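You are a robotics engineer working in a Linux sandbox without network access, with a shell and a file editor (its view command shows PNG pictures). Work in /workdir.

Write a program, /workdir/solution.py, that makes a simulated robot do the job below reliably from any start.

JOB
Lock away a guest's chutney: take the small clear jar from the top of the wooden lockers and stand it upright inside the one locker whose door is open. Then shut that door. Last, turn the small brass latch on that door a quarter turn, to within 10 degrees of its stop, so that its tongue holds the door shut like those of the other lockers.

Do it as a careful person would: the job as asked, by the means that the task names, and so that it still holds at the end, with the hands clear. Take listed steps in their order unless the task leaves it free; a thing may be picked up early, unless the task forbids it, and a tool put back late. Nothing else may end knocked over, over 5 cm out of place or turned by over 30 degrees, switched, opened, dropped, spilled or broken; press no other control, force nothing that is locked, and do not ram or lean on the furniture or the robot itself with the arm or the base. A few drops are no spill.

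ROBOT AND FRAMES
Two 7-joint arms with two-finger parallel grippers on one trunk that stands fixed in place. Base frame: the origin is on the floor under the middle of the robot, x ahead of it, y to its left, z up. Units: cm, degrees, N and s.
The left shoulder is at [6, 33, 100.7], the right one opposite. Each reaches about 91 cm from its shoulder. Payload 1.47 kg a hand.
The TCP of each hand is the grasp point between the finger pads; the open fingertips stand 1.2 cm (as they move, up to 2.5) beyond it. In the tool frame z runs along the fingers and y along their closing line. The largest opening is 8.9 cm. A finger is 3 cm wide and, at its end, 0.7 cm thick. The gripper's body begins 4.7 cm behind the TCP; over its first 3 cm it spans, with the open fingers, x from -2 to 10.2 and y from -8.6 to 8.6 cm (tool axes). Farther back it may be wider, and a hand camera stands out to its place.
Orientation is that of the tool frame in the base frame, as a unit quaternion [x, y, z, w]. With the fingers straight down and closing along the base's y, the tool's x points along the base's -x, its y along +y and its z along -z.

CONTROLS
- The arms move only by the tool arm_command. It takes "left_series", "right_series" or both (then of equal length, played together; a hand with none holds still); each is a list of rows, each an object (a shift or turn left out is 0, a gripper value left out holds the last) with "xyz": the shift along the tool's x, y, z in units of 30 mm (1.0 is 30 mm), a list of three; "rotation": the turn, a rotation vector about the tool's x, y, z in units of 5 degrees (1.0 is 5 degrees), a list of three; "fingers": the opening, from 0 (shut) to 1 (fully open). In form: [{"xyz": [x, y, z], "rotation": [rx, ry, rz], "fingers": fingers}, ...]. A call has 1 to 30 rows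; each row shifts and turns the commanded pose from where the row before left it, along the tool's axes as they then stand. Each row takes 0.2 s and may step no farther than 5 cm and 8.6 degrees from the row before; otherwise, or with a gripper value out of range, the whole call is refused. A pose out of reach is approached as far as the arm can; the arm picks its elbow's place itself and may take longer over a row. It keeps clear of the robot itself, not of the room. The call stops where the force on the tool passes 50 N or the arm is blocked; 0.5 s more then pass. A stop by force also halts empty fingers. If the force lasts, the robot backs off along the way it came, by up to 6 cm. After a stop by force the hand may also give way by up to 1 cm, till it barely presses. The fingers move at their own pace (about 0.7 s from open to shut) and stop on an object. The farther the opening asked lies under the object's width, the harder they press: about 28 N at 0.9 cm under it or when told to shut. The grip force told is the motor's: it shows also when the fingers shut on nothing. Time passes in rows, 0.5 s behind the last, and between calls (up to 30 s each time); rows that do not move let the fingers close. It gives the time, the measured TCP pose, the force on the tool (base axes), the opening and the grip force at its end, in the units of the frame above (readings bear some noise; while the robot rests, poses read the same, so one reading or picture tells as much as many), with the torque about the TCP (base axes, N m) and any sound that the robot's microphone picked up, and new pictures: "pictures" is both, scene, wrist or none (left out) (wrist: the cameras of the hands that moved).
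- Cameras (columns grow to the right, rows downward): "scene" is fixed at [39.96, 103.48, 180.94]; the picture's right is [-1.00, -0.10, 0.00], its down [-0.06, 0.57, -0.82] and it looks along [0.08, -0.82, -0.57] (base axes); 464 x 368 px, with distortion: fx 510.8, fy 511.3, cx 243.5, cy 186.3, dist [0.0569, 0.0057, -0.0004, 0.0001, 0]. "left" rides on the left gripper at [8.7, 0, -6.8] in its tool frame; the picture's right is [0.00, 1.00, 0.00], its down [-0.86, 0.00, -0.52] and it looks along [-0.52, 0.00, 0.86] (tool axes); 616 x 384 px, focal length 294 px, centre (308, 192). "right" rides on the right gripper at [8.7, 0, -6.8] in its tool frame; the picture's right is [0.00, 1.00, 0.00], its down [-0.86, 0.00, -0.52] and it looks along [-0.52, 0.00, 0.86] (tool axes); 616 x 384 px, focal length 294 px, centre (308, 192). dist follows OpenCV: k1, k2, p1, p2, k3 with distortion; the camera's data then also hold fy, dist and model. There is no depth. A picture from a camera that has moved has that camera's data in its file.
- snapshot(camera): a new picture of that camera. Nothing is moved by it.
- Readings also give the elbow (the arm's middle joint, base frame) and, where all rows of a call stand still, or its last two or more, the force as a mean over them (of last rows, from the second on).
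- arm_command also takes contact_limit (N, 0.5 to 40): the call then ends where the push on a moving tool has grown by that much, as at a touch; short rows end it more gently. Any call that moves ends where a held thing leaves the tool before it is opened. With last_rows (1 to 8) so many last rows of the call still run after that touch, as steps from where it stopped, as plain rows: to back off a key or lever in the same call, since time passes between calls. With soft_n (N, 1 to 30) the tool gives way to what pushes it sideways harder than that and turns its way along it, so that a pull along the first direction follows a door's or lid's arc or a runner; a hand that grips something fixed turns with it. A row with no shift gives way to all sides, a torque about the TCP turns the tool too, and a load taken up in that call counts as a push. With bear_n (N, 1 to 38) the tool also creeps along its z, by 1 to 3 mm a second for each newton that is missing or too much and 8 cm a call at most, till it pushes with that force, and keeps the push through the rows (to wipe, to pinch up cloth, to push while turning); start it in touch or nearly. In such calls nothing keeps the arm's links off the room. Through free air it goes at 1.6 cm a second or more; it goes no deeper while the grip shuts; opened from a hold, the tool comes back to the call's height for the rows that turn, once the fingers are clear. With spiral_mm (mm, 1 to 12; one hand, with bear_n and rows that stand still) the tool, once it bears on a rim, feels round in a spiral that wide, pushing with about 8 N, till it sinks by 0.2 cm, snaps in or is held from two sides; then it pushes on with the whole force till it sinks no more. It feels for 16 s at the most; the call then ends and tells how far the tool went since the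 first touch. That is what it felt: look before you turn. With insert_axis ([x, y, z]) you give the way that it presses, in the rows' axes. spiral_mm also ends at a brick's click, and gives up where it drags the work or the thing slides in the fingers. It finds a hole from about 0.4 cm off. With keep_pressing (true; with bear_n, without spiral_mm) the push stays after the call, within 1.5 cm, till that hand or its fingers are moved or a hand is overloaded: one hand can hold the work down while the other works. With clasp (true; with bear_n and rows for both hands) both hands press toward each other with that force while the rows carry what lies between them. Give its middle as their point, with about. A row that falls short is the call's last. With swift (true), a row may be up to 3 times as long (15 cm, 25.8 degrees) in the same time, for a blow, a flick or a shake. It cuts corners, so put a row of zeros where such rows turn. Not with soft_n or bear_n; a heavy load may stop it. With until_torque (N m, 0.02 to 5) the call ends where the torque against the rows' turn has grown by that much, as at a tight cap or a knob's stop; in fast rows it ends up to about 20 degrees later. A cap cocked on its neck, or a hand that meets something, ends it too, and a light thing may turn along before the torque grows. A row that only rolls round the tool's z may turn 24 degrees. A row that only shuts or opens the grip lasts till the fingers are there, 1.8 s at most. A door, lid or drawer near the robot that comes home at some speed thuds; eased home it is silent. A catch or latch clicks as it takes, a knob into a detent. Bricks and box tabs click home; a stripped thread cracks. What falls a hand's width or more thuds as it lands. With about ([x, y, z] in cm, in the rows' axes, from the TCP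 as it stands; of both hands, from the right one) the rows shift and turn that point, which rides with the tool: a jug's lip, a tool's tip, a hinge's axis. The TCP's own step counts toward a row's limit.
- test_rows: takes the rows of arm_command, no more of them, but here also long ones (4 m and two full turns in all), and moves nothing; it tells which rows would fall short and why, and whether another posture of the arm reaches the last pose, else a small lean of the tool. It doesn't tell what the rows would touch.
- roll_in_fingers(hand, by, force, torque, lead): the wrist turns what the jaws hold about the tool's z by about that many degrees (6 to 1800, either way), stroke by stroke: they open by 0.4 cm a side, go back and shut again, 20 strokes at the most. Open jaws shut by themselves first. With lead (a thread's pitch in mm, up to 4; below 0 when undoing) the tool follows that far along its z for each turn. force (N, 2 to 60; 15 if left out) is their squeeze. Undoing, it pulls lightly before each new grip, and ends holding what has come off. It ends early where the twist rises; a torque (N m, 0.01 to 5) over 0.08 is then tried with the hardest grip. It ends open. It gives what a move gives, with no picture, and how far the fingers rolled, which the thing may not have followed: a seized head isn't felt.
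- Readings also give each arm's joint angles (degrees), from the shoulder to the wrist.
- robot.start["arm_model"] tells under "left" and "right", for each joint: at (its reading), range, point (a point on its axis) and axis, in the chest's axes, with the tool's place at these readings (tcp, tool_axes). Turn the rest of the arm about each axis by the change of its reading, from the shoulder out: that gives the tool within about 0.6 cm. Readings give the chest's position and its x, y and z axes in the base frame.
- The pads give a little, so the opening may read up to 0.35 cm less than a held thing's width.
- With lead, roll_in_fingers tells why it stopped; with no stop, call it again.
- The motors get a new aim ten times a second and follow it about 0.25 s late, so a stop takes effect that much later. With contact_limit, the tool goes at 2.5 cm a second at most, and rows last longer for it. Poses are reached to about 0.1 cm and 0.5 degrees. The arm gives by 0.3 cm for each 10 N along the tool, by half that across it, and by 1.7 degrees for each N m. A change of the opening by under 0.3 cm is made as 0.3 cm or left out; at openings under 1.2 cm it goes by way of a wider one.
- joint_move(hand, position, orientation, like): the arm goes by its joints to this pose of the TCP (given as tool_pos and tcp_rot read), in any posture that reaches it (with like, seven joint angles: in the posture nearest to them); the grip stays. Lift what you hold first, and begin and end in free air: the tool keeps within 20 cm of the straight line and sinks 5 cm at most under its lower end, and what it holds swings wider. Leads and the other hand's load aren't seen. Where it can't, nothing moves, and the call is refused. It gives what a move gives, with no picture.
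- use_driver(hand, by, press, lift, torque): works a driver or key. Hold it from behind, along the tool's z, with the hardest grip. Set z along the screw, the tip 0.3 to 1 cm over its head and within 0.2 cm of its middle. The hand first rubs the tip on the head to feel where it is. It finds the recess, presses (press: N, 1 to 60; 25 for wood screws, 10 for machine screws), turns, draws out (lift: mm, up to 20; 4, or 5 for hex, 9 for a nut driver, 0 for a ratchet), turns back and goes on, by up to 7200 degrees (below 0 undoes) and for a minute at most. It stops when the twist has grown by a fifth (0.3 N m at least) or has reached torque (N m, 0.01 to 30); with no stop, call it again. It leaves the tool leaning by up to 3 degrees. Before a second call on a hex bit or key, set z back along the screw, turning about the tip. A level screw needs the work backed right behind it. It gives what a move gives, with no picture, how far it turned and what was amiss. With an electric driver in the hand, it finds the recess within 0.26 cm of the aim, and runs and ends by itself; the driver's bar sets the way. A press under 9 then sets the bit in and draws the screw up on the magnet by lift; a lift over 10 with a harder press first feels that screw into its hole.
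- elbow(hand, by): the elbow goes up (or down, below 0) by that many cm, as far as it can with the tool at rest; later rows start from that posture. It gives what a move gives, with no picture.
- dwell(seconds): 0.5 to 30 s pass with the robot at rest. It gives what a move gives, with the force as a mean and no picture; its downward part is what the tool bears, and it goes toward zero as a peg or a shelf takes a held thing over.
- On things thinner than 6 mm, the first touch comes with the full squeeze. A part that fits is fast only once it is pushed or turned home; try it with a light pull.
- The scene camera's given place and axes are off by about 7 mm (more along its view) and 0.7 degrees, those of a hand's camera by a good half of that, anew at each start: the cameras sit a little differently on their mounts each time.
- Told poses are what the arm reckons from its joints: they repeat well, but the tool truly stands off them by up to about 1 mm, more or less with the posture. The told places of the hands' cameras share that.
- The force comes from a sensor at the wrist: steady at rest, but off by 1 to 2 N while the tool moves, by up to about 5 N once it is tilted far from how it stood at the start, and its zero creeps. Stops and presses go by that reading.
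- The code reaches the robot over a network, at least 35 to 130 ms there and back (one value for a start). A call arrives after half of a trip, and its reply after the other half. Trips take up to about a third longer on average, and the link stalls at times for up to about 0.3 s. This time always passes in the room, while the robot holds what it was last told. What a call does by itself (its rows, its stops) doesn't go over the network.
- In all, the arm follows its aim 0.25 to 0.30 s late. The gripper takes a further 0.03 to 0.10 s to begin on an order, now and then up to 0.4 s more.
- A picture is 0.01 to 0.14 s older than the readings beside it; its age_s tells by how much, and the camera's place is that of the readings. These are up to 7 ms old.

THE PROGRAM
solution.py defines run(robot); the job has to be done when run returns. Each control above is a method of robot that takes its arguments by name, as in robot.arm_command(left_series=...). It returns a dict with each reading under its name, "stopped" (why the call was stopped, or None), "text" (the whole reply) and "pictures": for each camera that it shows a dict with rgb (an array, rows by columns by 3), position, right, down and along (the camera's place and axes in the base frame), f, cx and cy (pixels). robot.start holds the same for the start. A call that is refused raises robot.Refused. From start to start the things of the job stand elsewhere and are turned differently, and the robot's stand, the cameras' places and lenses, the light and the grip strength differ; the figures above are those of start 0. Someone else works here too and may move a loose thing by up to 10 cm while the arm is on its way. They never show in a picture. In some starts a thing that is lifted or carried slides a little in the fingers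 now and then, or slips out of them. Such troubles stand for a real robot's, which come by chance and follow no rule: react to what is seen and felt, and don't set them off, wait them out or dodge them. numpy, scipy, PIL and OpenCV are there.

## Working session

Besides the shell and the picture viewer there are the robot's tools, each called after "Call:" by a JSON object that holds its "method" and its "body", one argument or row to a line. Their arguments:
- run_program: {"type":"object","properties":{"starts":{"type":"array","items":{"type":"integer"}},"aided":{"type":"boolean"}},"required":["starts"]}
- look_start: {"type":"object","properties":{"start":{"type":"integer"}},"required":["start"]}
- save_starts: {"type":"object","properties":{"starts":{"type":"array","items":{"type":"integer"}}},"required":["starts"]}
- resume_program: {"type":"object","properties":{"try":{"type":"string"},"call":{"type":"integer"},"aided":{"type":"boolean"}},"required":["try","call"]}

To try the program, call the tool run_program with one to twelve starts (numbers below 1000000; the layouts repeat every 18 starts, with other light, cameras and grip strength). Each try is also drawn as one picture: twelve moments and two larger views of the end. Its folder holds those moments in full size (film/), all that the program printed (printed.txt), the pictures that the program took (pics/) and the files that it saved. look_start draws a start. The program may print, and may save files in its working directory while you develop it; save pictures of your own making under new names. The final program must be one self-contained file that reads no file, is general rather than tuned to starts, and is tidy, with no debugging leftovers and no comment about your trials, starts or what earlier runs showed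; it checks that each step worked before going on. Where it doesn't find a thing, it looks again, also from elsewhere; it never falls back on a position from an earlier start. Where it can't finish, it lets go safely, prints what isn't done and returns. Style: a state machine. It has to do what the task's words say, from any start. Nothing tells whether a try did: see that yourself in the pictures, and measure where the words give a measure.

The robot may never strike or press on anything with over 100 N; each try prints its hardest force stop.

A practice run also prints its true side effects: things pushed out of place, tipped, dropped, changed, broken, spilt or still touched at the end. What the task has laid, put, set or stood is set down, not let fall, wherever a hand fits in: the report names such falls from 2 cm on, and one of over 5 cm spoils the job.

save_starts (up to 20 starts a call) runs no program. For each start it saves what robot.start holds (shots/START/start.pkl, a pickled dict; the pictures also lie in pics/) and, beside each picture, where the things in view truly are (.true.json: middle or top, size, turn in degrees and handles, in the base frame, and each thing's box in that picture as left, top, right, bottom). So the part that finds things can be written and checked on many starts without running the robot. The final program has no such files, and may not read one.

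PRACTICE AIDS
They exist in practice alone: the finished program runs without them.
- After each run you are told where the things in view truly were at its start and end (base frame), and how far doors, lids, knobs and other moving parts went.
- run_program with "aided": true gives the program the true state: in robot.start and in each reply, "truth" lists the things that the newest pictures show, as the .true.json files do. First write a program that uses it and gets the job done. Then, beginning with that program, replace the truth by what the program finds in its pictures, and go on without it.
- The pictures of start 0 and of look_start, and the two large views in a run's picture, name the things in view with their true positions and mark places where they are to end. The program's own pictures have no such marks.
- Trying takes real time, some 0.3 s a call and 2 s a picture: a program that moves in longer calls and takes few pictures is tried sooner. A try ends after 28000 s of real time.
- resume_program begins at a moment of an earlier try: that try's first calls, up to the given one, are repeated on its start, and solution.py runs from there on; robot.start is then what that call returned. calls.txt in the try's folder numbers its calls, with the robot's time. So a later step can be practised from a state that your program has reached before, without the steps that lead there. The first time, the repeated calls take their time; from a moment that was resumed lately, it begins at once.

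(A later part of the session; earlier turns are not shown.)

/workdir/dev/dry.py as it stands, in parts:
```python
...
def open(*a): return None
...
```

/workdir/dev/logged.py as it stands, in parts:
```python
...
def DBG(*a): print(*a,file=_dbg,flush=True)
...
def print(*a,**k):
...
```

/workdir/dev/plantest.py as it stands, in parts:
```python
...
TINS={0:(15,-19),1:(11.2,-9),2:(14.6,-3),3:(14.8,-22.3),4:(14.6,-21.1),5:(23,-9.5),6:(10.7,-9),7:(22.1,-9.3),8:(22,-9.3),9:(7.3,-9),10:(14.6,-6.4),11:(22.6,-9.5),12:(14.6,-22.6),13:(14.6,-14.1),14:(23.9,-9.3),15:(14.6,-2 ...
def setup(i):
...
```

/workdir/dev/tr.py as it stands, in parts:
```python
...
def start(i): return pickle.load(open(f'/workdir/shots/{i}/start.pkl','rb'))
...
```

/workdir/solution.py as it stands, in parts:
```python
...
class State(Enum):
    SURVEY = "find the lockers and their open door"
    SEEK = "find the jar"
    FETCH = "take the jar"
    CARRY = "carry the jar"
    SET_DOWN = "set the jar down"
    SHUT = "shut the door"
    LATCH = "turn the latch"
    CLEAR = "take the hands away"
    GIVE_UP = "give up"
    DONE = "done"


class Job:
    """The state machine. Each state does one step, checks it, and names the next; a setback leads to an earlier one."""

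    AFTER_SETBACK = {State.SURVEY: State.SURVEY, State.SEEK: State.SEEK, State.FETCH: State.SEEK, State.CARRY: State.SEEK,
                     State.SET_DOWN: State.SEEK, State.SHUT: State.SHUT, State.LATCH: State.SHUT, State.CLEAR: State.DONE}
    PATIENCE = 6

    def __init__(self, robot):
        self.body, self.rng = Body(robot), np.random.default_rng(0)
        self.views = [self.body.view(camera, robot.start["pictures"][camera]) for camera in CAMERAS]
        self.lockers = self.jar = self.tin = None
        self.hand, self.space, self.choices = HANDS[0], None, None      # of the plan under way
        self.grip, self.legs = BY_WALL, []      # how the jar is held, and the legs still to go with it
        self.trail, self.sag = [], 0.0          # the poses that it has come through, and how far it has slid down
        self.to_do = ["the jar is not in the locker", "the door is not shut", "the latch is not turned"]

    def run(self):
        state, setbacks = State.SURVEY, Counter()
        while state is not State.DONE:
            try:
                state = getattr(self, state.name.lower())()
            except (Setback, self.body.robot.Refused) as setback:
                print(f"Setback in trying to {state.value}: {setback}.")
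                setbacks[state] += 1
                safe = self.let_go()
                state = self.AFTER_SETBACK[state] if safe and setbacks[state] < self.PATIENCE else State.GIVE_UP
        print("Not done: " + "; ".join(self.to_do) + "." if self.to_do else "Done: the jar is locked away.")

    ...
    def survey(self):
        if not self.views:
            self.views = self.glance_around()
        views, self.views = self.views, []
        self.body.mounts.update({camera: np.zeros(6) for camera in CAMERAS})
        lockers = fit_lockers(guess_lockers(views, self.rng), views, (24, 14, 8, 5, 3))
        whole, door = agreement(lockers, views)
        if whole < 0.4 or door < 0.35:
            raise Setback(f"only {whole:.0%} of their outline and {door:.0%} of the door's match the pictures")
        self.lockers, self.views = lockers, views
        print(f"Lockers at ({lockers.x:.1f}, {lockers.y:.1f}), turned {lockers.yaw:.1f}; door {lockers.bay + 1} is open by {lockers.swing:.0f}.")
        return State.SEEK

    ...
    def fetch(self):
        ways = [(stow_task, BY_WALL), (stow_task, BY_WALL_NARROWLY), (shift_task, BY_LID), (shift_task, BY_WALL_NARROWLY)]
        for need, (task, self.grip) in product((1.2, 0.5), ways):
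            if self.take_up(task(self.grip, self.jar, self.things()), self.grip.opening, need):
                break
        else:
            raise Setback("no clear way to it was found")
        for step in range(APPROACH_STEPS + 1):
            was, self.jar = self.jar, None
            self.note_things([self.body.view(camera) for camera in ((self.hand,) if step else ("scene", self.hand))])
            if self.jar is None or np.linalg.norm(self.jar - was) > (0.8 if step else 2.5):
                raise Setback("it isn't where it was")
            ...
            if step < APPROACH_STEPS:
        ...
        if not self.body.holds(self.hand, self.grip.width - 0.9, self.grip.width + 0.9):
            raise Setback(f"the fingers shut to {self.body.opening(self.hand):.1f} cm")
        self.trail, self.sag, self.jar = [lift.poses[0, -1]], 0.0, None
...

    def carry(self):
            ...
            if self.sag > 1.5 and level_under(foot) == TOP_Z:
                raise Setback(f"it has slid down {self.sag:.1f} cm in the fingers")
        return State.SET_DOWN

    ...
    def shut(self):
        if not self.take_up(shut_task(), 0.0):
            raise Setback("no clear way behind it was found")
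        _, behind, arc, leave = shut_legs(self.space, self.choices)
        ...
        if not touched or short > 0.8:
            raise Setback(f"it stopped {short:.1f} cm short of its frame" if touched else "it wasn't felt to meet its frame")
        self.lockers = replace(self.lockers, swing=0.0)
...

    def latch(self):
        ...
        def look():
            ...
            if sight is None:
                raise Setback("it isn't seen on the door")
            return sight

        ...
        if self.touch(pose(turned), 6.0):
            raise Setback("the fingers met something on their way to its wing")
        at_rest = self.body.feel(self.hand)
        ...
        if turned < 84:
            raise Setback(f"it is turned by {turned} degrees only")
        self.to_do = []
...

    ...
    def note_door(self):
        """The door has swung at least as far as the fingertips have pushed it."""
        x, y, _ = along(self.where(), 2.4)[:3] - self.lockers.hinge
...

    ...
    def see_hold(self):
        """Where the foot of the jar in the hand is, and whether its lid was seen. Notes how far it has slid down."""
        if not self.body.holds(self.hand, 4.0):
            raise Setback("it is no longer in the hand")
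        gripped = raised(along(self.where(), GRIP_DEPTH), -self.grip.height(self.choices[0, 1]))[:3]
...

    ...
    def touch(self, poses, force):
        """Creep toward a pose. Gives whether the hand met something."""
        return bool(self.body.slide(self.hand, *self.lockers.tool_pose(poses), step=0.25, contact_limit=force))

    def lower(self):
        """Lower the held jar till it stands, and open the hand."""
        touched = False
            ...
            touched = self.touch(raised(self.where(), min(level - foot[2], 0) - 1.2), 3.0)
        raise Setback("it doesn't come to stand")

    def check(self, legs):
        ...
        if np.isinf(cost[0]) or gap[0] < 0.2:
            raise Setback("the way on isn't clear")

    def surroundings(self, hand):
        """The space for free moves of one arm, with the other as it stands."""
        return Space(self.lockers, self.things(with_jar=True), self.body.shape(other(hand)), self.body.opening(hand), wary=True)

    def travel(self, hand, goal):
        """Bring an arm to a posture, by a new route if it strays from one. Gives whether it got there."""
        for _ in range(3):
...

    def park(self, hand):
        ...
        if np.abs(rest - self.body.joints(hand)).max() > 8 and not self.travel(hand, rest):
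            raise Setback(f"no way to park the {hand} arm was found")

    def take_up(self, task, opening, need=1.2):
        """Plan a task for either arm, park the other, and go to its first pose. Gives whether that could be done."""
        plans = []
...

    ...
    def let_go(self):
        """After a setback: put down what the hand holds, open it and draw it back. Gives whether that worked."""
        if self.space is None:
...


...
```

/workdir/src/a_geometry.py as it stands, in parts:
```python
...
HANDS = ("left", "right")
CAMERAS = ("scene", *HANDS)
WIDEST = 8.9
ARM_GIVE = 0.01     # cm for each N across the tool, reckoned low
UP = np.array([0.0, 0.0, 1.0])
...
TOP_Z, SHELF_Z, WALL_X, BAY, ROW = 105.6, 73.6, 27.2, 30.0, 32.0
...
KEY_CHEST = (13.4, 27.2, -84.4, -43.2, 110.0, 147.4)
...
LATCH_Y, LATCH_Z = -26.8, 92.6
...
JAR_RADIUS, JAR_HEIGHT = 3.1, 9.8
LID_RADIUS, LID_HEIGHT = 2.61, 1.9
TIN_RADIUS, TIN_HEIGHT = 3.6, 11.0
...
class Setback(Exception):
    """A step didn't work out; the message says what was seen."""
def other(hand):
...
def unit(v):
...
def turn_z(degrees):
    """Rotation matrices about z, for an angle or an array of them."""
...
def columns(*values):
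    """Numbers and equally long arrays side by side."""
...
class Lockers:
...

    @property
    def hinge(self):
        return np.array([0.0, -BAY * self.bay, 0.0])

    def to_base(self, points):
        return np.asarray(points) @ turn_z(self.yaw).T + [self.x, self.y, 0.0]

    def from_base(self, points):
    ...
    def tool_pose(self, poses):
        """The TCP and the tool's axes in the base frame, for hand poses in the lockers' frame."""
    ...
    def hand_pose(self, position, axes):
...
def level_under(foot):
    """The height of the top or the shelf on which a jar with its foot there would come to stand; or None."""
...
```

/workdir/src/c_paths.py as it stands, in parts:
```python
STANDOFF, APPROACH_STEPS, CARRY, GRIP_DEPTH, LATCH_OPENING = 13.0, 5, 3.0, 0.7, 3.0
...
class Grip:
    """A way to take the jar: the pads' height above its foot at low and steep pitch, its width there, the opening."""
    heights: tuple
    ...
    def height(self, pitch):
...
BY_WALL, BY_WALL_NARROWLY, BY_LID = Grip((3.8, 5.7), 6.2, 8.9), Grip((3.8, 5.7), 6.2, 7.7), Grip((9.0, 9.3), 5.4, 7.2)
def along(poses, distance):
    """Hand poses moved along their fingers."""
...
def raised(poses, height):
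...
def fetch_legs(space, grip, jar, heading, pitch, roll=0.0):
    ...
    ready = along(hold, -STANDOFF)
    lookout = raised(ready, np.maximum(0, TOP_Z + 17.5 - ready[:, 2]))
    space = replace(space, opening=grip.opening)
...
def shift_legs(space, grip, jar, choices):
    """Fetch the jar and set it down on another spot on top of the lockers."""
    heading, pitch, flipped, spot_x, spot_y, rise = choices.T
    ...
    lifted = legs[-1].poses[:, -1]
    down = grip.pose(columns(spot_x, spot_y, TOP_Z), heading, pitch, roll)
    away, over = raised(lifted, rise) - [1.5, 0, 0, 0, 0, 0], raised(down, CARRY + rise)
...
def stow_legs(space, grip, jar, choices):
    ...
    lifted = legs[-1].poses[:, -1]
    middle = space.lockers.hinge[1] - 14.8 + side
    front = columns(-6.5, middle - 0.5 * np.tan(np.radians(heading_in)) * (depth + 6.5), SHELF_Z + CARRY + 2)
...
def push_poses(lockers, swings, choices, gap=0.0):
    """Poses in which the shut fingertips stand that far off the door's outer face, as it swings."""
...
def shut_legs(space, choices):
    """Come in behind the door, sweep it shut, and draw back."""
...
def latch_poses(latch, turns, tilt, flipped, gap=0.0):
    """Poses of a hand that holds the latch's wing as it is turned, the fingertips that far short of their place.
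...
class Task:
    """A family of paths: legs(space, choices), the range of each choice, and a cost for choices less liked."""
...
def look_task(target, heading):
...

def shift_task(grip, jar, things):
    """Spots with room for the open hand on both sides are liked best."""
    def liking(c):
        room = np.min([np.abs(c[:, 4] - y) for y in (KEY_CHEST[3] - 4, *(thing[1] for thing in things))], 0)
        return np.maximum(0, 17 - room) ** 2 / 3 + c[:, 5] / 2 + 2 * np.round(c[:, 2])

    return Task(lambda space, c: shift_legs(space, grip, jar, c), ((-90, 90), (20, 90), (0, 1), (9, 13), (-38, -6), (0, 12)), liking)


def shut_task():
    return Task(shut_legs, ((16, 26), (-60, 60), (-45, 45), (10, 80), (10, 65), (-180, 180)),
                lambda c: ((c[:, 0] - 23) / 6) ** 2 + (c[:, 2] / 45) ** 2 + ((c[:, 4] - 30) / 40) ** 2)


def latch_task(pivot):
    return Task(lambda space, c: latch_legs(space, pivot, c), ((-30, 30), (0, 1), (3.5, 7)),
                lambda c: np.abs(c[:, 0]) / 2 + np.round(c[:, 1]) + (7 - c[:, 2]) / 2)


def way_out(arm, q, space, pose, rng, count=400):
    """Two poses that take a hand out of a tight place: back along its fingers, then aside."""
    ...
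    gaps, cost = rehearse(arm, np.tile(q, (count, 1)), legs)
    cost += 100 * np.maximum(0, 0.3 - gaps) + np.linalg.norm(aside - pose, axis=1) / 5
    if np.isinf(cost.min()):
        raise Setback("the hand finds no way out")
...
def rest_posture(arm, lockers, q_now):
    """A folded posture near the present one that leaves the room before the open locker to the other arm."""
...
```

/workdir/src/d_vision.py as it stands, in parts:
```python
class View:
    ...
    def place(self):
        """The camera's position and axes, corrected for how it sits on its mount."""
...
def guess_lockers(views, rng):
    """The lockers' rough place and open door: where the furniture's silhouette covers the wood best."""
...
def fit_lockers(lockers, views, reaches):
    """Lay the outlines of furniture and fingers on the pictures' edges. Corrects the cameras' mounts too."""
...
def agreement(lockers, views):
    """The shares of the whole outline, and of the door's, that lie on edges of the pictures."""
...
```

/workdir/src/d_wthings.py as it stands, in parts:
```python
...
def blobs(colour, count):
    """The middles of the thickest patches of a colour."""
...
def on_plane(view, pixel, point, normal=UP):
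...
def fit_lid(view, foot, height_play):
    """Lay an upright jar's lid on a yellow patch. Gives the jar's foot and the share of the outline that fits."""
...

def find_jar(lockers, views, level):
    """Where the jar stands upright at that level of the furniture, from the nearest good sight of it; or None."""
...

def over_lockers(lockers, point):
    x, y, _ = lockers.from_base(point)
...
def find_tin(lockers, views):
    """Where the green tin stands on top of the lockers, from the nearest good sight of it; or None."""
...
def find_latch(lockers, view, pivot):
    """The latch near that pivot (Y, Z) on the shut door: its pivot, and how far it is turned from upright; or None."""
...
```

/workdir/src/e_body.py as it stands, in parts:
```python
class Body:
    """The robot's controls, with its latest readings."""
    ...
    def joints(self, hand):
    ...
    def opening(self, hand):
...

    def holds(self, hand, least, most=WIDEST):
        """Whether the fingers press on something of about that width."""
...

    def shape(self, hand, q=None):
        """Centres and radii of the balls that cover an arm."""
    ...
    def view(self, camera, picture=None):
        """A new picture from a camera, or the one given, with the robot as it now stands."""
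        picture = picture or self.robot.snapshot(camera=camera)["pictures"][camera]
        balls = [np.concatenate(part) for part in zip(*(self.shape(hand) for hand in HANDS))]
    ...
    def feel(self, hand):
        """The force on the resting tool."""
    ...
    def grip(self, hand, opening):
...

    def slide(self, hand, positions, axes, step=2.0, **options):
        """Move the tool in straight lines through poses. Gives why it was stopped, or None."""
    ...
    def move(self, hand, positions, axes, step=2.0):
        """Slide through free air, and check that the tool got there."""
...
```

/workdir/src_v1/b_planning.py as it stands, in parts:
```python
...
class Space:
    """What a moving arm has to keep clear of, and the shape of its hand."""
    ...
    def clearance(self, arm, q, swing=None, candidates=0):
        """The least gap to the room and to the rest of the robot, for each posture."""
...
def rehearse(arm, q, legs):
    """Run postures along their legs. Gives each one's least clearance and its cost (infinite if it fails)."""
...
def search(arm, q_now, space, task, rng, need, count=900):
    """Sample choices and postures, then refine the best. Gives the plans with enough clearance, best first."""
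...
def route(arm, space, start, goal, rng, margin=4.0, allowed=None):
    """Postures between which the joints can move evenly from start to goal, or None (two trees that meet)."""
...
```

```bash
cd /workdir; cat > src/f_job.py <<'P'
class State(Enum):
    SURVEY = "find the lockers and their open door"
    SEEK = "find the jar"
    FETCH = "take the jar"
    CARRY = "carry the jar"
    SET_DOWN = "set the jar down"
    SHUT = "shut the door"
    LATCH = "turn the latch"
    CLEAR = "take the hands away"
    DONE = "stop"


class Job:
    """The state machine. Each state does one step, checks it, and names the next; a setback leads to an earlier one."""

    AFTER_SETBACK = {State.SURVEY: State.SURVEY, State.SEEK: State.SEEK, State.FETCH: State.SEEK, State.CARRY: State.SEEK,
                     State.SET_DOWN: State.SEEK, State.SHUT: State.SHUT, State.LATCH: State.SHUT, State.CLEAR: State.CLEAR}
    PATIENCE = 7

    def __init__(self, robot):
        self.body, self.rng = Body(robot), np.random.default_rng(0)
        self.views = [self.body.view(camera, robot.start["pictures"][camera]) for camera in CAMERAS]
        self.lockers = self.jar = self.tin = None
        self.hand, self.space, self.choices = HANDS[0], None, None      # of the plan under way
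        self.grip, self.legs = BY_WALL, []      # how the jar is held, and the legs still to go with it
        self.trail, self.sag = [], 0.0          # the poses that it has come through, and how far it has slid down
        self.to_do = ["the jar is not in the locker", "the door is not shut", "the latch is not turned"]

    def run(self):
        state, setbacks = State.SURVEY, Counter()
        while state is not State.DONE:
            try:
                state = getattr(self, state.name.lower())()
            except (Setback, self.body.robot.Refused) as setback:
                print(f"Setback in trying to {state.value}: {setback}.")
                setbacks[state] += 1
                if not self.let_go() or setbacks[State.CLEAR] > 1:
                    state = State.DONE
                else:
                    state = self.AFTER_SETBACK[state] if setbacks[state] < self.PATIENCE else State.CLEAR
        print("Not done: " + "; ".join(self.to_do) + "." if self.to_do else "Done: the jar is locked away.")

    # The states.

    def survey(self):
        views, self.views = self.views or self.glance_around(), []
        self.body.mounts.update({camera: np.zeros(6) for camera in CAMERAS})
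        lockers = fit_lockers(guess_lockers(views, self.rng), views, (24, 14, 8, 5, 3))
        whole, door = agreement(lockers, views)
        if whole < 0.4 or door < 0.35:
            raise Setback(f"only {whole:.0%} of their outline and {door:.0%} of the door's match the pictures")
        self.lockers, self.views = lockers, views
        print(f"Lockers at ({lockers.x:.1f}, {lockers.y:.1f}), turned {lockers.yaw:.1f}; door {lockers.bay + 1} is open by {lockers.swing:.0f}.")
        return State.SEEK

    def seek(self):
        inside = (12, self.lockers.middle, SHELF_Z + 6)
        looks = [((14, -20, 109), 0), ((14, -30, 109), -35), ((14, -20, 109), 35), ((8, -62, 109), 0), (inside, 20), (inside, 0)]
        if self.jar is not None and self.jar[2] == SHELF_Z:
            looks.reverse()
        views, self.views = self.views or self.look(), []
        seen = self.note_things(views)
        settled = seen and self.tin is not None
        for target, heading in looks:
            if not settled and self.take_up(look_task(target, heading), WIDEST):
                settled = seen = self.note_things(self.look()) or seen
        if not seen:
            print("The jar is seen upright neither on the lockers nor in the open one.")
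            return State.CLEAR
        print(f"Jar upright at {self.jar[:2].round(1)} {'on the lockers' if self.jar[2] == TOP_Z else 'in the locker'}.")
        if self.jar[2] == TOP_Z or self.jar[0] < 8:
            return State.FETCH
        self.to_do = self.to_do[-2:]
        return State.SHUT

    def fetch(self):
        ways = [(stow_task, BY_WALL), (stow_task, BY_WALL_NARROWLY), (shift_task, BY_LID), (shift_task, BY_WALL_NARROWLY)]
        if self.jar[2] == SHELF_Z:
            ways = [(deepen_task, BY_WALL_NARROWLY), (deepen_task, BY_LID)]
        for need, (task, self.grip) in product((1.2, 0.5), ways):
            if self.take_up(task(self.grip, self.jar, self.things()), self.grip.opening, need):
                break
        else:
            raise Setback("no clear way to it was found")
        for step in range(APPROACH_STEPS + 1):
            was = self.jar
            if not self.note_things([self.body.view(self.hand)] if step else self.look()):
                raise Setback("it isn't seen where it was")
            if np.linalg.norm(self.jar - was) > (0.8 if step else 2.5):
                raise Setback(f"it is {np.linalg.norm(self.jar - was):.1f} cm from where it was")
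            space = replace(self.space, things=self.things())
            _, approach, lift, *rest = task(self.grip, self.jar, self.things()).legs(space, self.choices)
            if step < APPROACH_STEPS:
                self.check([replace(approach, poses=approach.poses[:, step:]), lift, *rest])
                self.go(approach.poses[0, step])
        self.body.grip(self.hand, 0)
        if abs(self.body.opening(self.hand) - self.grip.width) > 0.9:
            raise Setback(f"the fingers shut to {self.body.opening(self.hand):.1f} cm")
        self.legs = [replace(lift, space=rest[0].space), *rest]
        self.trail, self.sag = [lift.poses[0, -1]], 0.0
        return State.CARRY

    def carry(self):
        while self.legs[0].space.jar is not None:
            poses = self.legs.pop(0).poses[0]
            self.go(raised(poses, np.where(poses[:, 2] > TOP_Z, self.sag, max(0.0, self.sag - 1))), step=4.5)
            self.trail.extend(poses)
            foot, _ = self.see_hold()
            if self.sag > 1.5 and level_under(foot) == TOP_Z:
                raise Setback(f"it has slid down {self.sag:.1f} cm in the fingers")
        return State.SET_DOWN

    def set_down(self):
        self.lower()
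        for leg in self.legs[1:]:
            self.go(raised(leg.poses[0], self.sag))
            self.views.append(self.body.view(self.hand))
        return State.SEEK

    def shut(self):
        if not any(self.take_up(shut_task(), 0.0, need) for need in (1.2, 0.5)):
            raise Setback("no clear way behind it was found")
        _, behind, arc, leave = shut_legs(self.space, self.choices)
        home = push_poses(self.lockers, np.zeros(1), self.choices, gap=-1.0)[0, 0]
        try:
            self.go(np.vstack([behind.poses[0], arc.poses[0, arc.swings > 4]]), step=1.0)
            touched = self.touch(home, 6.0)
        finally:
            self.note_door()
        short = home[0] - 1.0 - self.where()[0]
        if not touched or short > 0.8:
            raise Setback(f"it stopped {short:.1f} cm short of its frame" if touched else "it wasn't felt to meet its frame")
        self.lockers = replace(self.lockers, swing=0.0)
        self.go(leave.poses[0])
        self.to_do = self.to_do[-1:]
        return State.LATCH

    def latch(self):
        pivot = np.array([self.lockers.hinge[1] + LATCH_Y, LATCH_Z])
        if not any(self.take_up(latch_task(pivot), LATCH_OPENING, need) for need in (1.2, 0.5)):
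            raise Setback("no clear way to it was found")
        pivot, turned = self.see_latch(pivot)
        self.go(along(self.latch_pose(pivot, turned), -3.0), step=1.0)
        pivot, turned = self.see_latch(pivot)
        if self.touch(self.latch_pose(pivot, turned), 6.0):
            raise Setback("the fingers met something on their way to its wing")
        at_rest = self.body.feel(self.hand)
        self.body.grip(self.hand, 0)
        if not 0.3 < self.body.opening(self.hand) < 1.1:
            raise Setback(f"the fingers shut to {self.body.opening(self.hand):.1f} cm")
        self.twist(pivot, turned, at_rest)
        self.body.grip(self.hand, LATCH_OPENING)
        self.go(along(self.where(), -self.choices[0, 2]), step=1.0)
        _, turned = self.see_latch(pivot)
        if turned < 84:
            raise Setback(f"it is turned by {turned} degrees only")
        self.to_do = []
        return State.CLEAR

    def clear(self):
        if self.space is not None:
            self.back_off()
            self.park(self.hand)
        return State.DONE

    # Looking.

    def look(self):
        return [self.body.view(camera) for camera in ("scene", self.hand)]

    def glance_around(self):
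        """New pictures from all cameras, those of the hands from a little elsewhere."""
        for hand, side in zip(HANDS, (1, -1)):
            position, axes = self.body.pose(hand)
            inward = unit((self.body.arms[hand].point[0] - position) * [1, 1, 0])
            self.body.slide(hand, position + 3 * inward + 3 * UP, turn_z(15 * side) @ axes, contact_limit=6.0)
        return [self.body.view(camera) for camera in CAMERAS]

    def note_things(self, views):
        """Note where the jar and the tin stand. Gives whether the jar was seen."""
        jar, tin = find_jar(self.lockers, views), find_tin(self.lockers, views)
        self.jar, self.tin = self.jar if jar is None else jar, self.tin if tin is None else tin
        return jar is not None

    def note_door(self):
        """The door has swung at least as far as the fingertips have pushed it."""
        x, y, _ = along(self.where(), 2.4)[:3] - self.lockers.hinge
        self.lockers = replace(self.lockers, swing=np.clip(np.degrees(np.arctan2(-x, -y)), 0, self.lockers.swing))

    def things(self, with_jar=False):
        known = [(self.tin, TIN_RADIUS, TIN_HEIGHT), (self.jar if with_jar else None, JAR_RADIUS, JAR_HEIGHT)]
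        return tuple((*place, radius + 0.3, height) for place, radius, height in known if place is not None)

    def see_hold(self):
        """Where the foot of the jar in the hand is, and whether its lid was seen. Notes how far it has slid down."""
        if not self.body.holds(self.hand, 4.0):
            raise Setback("it is no longer in the hand")
        gripped = raised(along(self.where(), GRIP_DEPTH), -self.grip.height(self.choices[0, 1]))[:3]
        view = self.body.view(self.hand)
        sights = [fit_lid(view, self.lockers.to_base(gripped - UP * drop), 3.0) for drop in (self.sag, 2.0, 4.0, 6.0)]
        foot, fit = max(sights, key=lambda sight: sight[1])
        DBG("   hold", self.where()[:3], self.lockers.from_base(foot) - gripped, round(float(fit), 2), self.body.opening(self.hand))
        if fit < 0.5:
            return gripped - UP * self.sag, False
        self.sag = max(0.0, gripped[2] - foot[2])
        return self.lockers.from_base(foot), True

    def see_latch(self, pivot):
        sight = find_latch(self.lockers, self.body.view(self.hand), pivot)
        if sight is None:
            raise Setback("it isn't seen on the door")
        return sight

    # Handling.

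    def where(self):
        return self.lockers.hand_pose(*self.body.pose(self.hand))

    def go(self, poses, step=2.0):
        self.body.move(self.hand, *self.lockers.tool_pose(poses), step)

    def touch(self, pose, force):
        """Creep toward a pose. Gives whether the hand met something."""
        return bool(self.body.slide(self.hand, *self.lockers.tool_pose(pose), step=0.25, contact_limit=force))

    def lower(self):
        """Lower the held jar till it stands, and open the hand."""
        touched = False
        for _ in range(4):
            foot, seen = self.see_hold()
            level = level_under(foot)
            if level is None:
                break
            self.jar = np.array([*foot[:2], level])
            if touched and (foot[2] < level + 0.6 or not seen):
                self.body.grip(self.hand, self.grip.opening)
                self.trail = []
                return
            touched = self.touch(raised(self.where(), min(level - foot[2], 0) - 1.2), 3.0)
        raise Setback("it doesn't come to stand")

    def latch_pose(self, pivot, turned):
        tilt, flipped, _ = self.choices.T
        return latch_poses(pivot, [turned], tilt, flipped)[0, 0]

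    def twist(self, pivot, turned, at_rest):
        """Turn the gripped latch in strides till it resists, giving way to the side forces that tell where its pivot is."""
        resisted = 0
        while turned < 100 and resisted < (3 if turned < 88 else 1):
            pivot = pivot + ARM_GIVE * ((self.body.feel(self.hand) - at_rest) @ turn_z(self.lockers.yaw))[1:]
            stride = 14 if turned < 75 and not resisted else 5
            turned += stride
            pose = self.lockers.tool_pose(self.latch_pose(pivot, turned))
            resisted = resisted + 1 if self.body.slide(self.hand, *pose, step=stride / 12, until_torque=0.2) else 0

    def let_go(self):
        """After a setback: put down what the hand holds, open it and draw it back. Gives whether that worked."""
        if self.space is None:
            return True
        try:
            if self.trail and self.body.holds(self.hand, 4.0):
                while self.trail and level_under(self.see_hold()[0]) is None:
                    self.go(raised(np.array(self.trail[:-4:-1]), self.sag))
                    del self.trail[-3:]
                self.lower()
        except (Setback, self.body.robot.Refused) as setback:
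            print(f"Setback in putting the jar back: {setback}.")
            if self.body.holds(self.hand, 4.0):
                return False
        try:
            self.trail, self.views = [], []
            if self.body.opening(self.hand) > 0.3:
                self.body.grip(self.hand, self.body.opening(self.hand) + 2.0)
            self.note_things(self.look())
            self.back_off(least=5.0)
        except (Setback, self.body.robot.Refused) as setback:
            print(f"Setback in drawing back: {setback}.")
            return False
        return True

    # Getting about.

    def check(self, legs):
        gap, cost = rehearse(self.body.arms[self.hand], self.body.joints(self.hand)[None], legs)
        if np.isinf(cost[0]) or gap[0] < 0.2:
            raise Setback("the way on isn't clear")

    def surroundings(self, hand):
        """The space for free moves of one arm, with the other as it stands."""
        return Space(self.lockers, self.things(with_jar=True), self.body.shape(other(hand)), self.body.opening(hand), wary=True)

    def back_off(self, least=0.0):
        """Draw the hand back by that much at least, and on to where it has room."""
        arm, q, space = self.body.arms[self.hand], self.body.joints(self.hand), self.surroundings(self.hand)
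        if least or space.clearance(arm, q[None])[0] < 1.0:
            self.go(way_out(arm, q, space, self.where(), least, self.rng), step=1.0)

    def travel(self, hand, goal):
        """Bring an arm to a posture, by a new route if it strays from one. Gives whether it got there."""
        for _ in range(3):
            way = route(self.body.arms[hand], self.surroundings(hand), self.body.joints(hand), goal, self.rng)
            if way is None:
                return False
            if self.body.travel(hand, way):
                return True
            DBG("   strayed")
        return False

    def park(self, hand):
        rest = rest_posture(self.body.arms[hand], self.lockers, self.body.joints(hand))
        if np.abs(rest - self.body.joints(hand)).max() > 8 and not self.travel(hand, rest):
            raise Setback(f"no way to park the {hand} arm was found")

    def take_up(self, task, opening, need=1.2):
        """Plan a task for either arm, park the other, and go to its first pose. Gives whether that could be done."""
        self.back_off()
        plans = []
        for hand, arm in self.body.arms.items():
            idle = other(hand)
            rest = rest_posture(self.body.arms[idle], self.lockers, self.body.joints(idle))
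            space = Space(self.lockers, self.things(), self.body.shape(idle, rest))
            plans += [(plan, space) for plan in search(arm, self.body.joints(hand), space, task, self.rng, need)[:9:4]]
        for plan, space in sorted(plans, key=lambda pair: pair[0].cost):
            DBG("   plan", plan.arm.hand, plan.choices, plan.q, round(plan.cost, 1), round(plan.clearance, 1))
            self.park(other(plan.arm.hand))
            self.hand, self.space, self.choices = plan.arm.hand, space, plan.choices[None]
            self.set_fingers(min(opening, self.body.opening(self.hand)))
            if self.travel(self.hand, plan.q):
                self.set_fingers(opening)
                self.check(task.legs(space, self.choices))
                return True
        return False

    def set_fingers(self, opening):
        """Bring the empty fingers to an opening."""
        if abs(self.body.opening(self.hand) - opening) > 0.3:
            self.body.grip(self.hand, opening)
        if abs(self.body.opening(self.hand) - opening) > 0.8:
            raise Setback("something is in the fingers' way")


def run(robot):
    Job(robot).run()
P
python3 - <<'P'
def rep(a,b):
    global s
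    assert s.count(a)==1,(s.count(a),a); s=s.replace(a,b)
f='src/e_body.py'; s=open(f).read()
a=s.index('    def holds('); b=s.index('    def shape(')
s=s[:a]+s[b:]
rep('''    def slide(self''','''    def holds(self, hand, least):
        """Whether something that wide is between the fingers. A grip that has gone slack is shut anew."""
        if self.opening(hand) > least and self.reading[f"{hand}_grasp_force"] < 8:
            self.grip(hand, 0)
        return self.opening(hand) > least

    def slide(self''')
open(f,'w').write(s)

f='src/a_geometry.py'; s=open(f).read()
rep('''    def to_base(self, points):''','''    @property
    def middle(self):
        """The Y of the open locker's middle."""
        return self.hinge[1] - 14.8

    def to_base(self, points):''')
open(f,'w').write(s)

f='src/d_wthings.py'; s=open(f).read()
a=s.index('def find_jar('); b=s.index('def over_lockers(')
s=s[:a]+'''def find_jar(lockers, views):
    """Where the jar stands upright on the lockers or in the open one, from the nearest good sight of it; or None."""
    sights = []
    for view in views:
        for middle, level in product(blobs(view.yellow, 6), (TOP_Z, SHELF_Z) if view.camera in HANDS else (TOP_Z,)):
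            foot = on_plane(view, middle, UP * (level + JAR_HEIGHT - LID_HEIGHT / 2)) * [1, 1, 0] + UP * level
            if over_lockers(lockers, foot):
                foot, fit = fit_lid(view, foot, 0.1)
                x, y, z = lockers.from_base(foot)
                if fit > 0.5 and abs(z - level) < 0.6 and (level == TOP_Z or abs(y - lockers.middle) < 12):
                    sights.append((np.linalg.norm(foot - view.place()[0]) / fit, x, y, level))
    return np.array(min(sights)[1:]) if sights else None


'''+s[b:]
open(f,'w').write(s)

f='src/c_paths.py'; s=open(f).read()
rep("np.maximum(0, TOP_Z + 17.5 - ready[:, 2])","np.maximum(0, jar[2] + 17.5 - ready[:, 2])")
rep('"""Fetch the jar and set it down on another spot on top of the lockers."""','"""Fetch the jar and set it down on another spot at the same level."""')
rep("columns(spot_x, spot_y, TOP_Z)","columns(spot_x, spot_y, jar[2])")
rep("space.lockers.hinge[1] - 14.8 + side","space.lockers.middle + side")
a=s.index('def shift_task('); b=s.index('def shut_task(')
s=s[:a]+'''def shift_task(grip, jar, things):
    """Out of a tight corner to a spot near the front, where the open hand has room."""
    def liking(c):
        obstacles = [(KEY_CHEST[0] + 2, KEY_CHEST[3] - 4), *(thing[:2] for thing in things)]
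        room = np.min([np.hypot(c[:, 3] - 4 - x, c[:, 4] - y) for x, y in obstacles], 0)
        return np.maximum(0, 16 - room) ** 2 / 2 + c[:, 5] / 2 + 2 * np.round(c[:, 2])

    steepest = 90 if grip is BY_LID else 62
    return Task(lambda space, c: shift_legs(space, grip, jar, c), ((-90, 90), (20, steepest), (0, 1), (8.5, 13), (-38, -6), (0, 12)), liking)


def deepen_task(grip, jar, _):
    """From the locker's threshold farther in."""
    return Task(lambda space, c: shift_legs(space, grip, jar, c), ((-35, 35), (18, 48), (0, 0), (10, 14), (jar[1] - 3, jar[1] + 3), (0, 0)),
                lambda c: ((c[:, 1] - 25) / 9) ** 2 + ((c[:, 3] - 14) / 5) ** 2)


'''+s[b:]
rep("def way_out(arm, q, space, pose, rng, count=400):","def way_out(arm, q, space, pose, least, rng, count=400):")
rep('''    cost += 100 * np.maximum(0, 0.3 - gaps) + np.linalg.norm(aside - pose, axis=1) / 5
''','''    drawn = np.linalg.norm(back - pose, axis=1)
    cost += 100 * np.maximum(0, 0.3 - gaps) + 5 * np.maximum(0, least - drawn) + np.linalg.norm(aside - pose, axis=1) / 5
''')
open(f,'w').write(s)
P
cat > dev/t.py <<'P'
import sys; A=sys.argv[1:]; sys.argv=sys.argv[:1]; __name__='x'
exec(open('/workdir/dev/plantest.py').read())
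for i in map(int,A):
    L,arms,jar,space=setup(i); th=((*TINS[i%18],TOP_Z,TIN_RADIUS+.3,TIN_HEIGHT),)
    best=lambda task:[ '%s %.1f %.1f %s'%(p.arm.hand,p.cost,p.clearance,p.choices) for p in sorted([p for h in HANDS for p in search(arms[h],arms[h].home,space(h,th),task,rng,1.2)[:1]],key=lambda p:p.cost)[:1]]
    if i in(12,17): print(i,'shift',best(shift_task(BY_LID,jar,th)))
    print(i,'deepen',best(deepen_task(BY_WALL_NARROWLY,np.array([5.5,-15,SHELF_Z]),th)))
P
export OMP_NUM_THREADS=1; (python3 dev/t.py 0 3 5 6 8 12 & python3 dev/t.py 7 9 11 15 16 17; wait); dev/build.sh dev/logged.py
```

```text
7 deepen ['right 6.6 2.8 [  6.5  28.    0.   12.7 -15.    0. ]']
9 deepen ['left 7.7 2.8 [ 14.3  25.7   0.   13.1 -12.8   0. ]']
11 deepen ['right 6.4 2.8 [  5.7  25.8   0.   13.2 -15.    0. ]']
15 deepen ['left 8.6 2.8 [  4.4  32.    0.   12.1 -15.9   0. ]']
16 deepen ['right 7.2 2.8 [ 14.6  26.8   0.   13.7 -12.    0. ]']
17 shift ['left 13.0 1.3 [-18.5  45.    0.3  12.2 -21.5   1.5]']
17 deepen ['right 7.2 2.8 [ 13.1  25.4   0.   13.7 -13.6   0. ]']
0 deepen ['right 6.6 2.8 [  5.2  28.2   0.   12.2 -15.    0. ]']
3 deepen ['right 6.4 2.8 [  7.   26.1   0.   13.5 -13.2   0. ]']
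5 deepen ['right 6.4 2.8 [  8.6  26.8   0.   12.9 -14.    0. ]']
6 deepen ['right 7.3 2.8 [ 14.7  27.2   0.   14.  -13.3   0. ]']
8 deepen ['left 8.3 2.8 [ 20.7  28.3   0.   14.  -12.5   0. ]']
12 shift ['right 5.1 2.8 [-23.1  50.2   0.5   8.5 -35.3   1.8]']
12 deepen ['right 6.7 2.8 [  6.3  30.1   0.   12.4 -14.3   0. ]']
1482 lines
```

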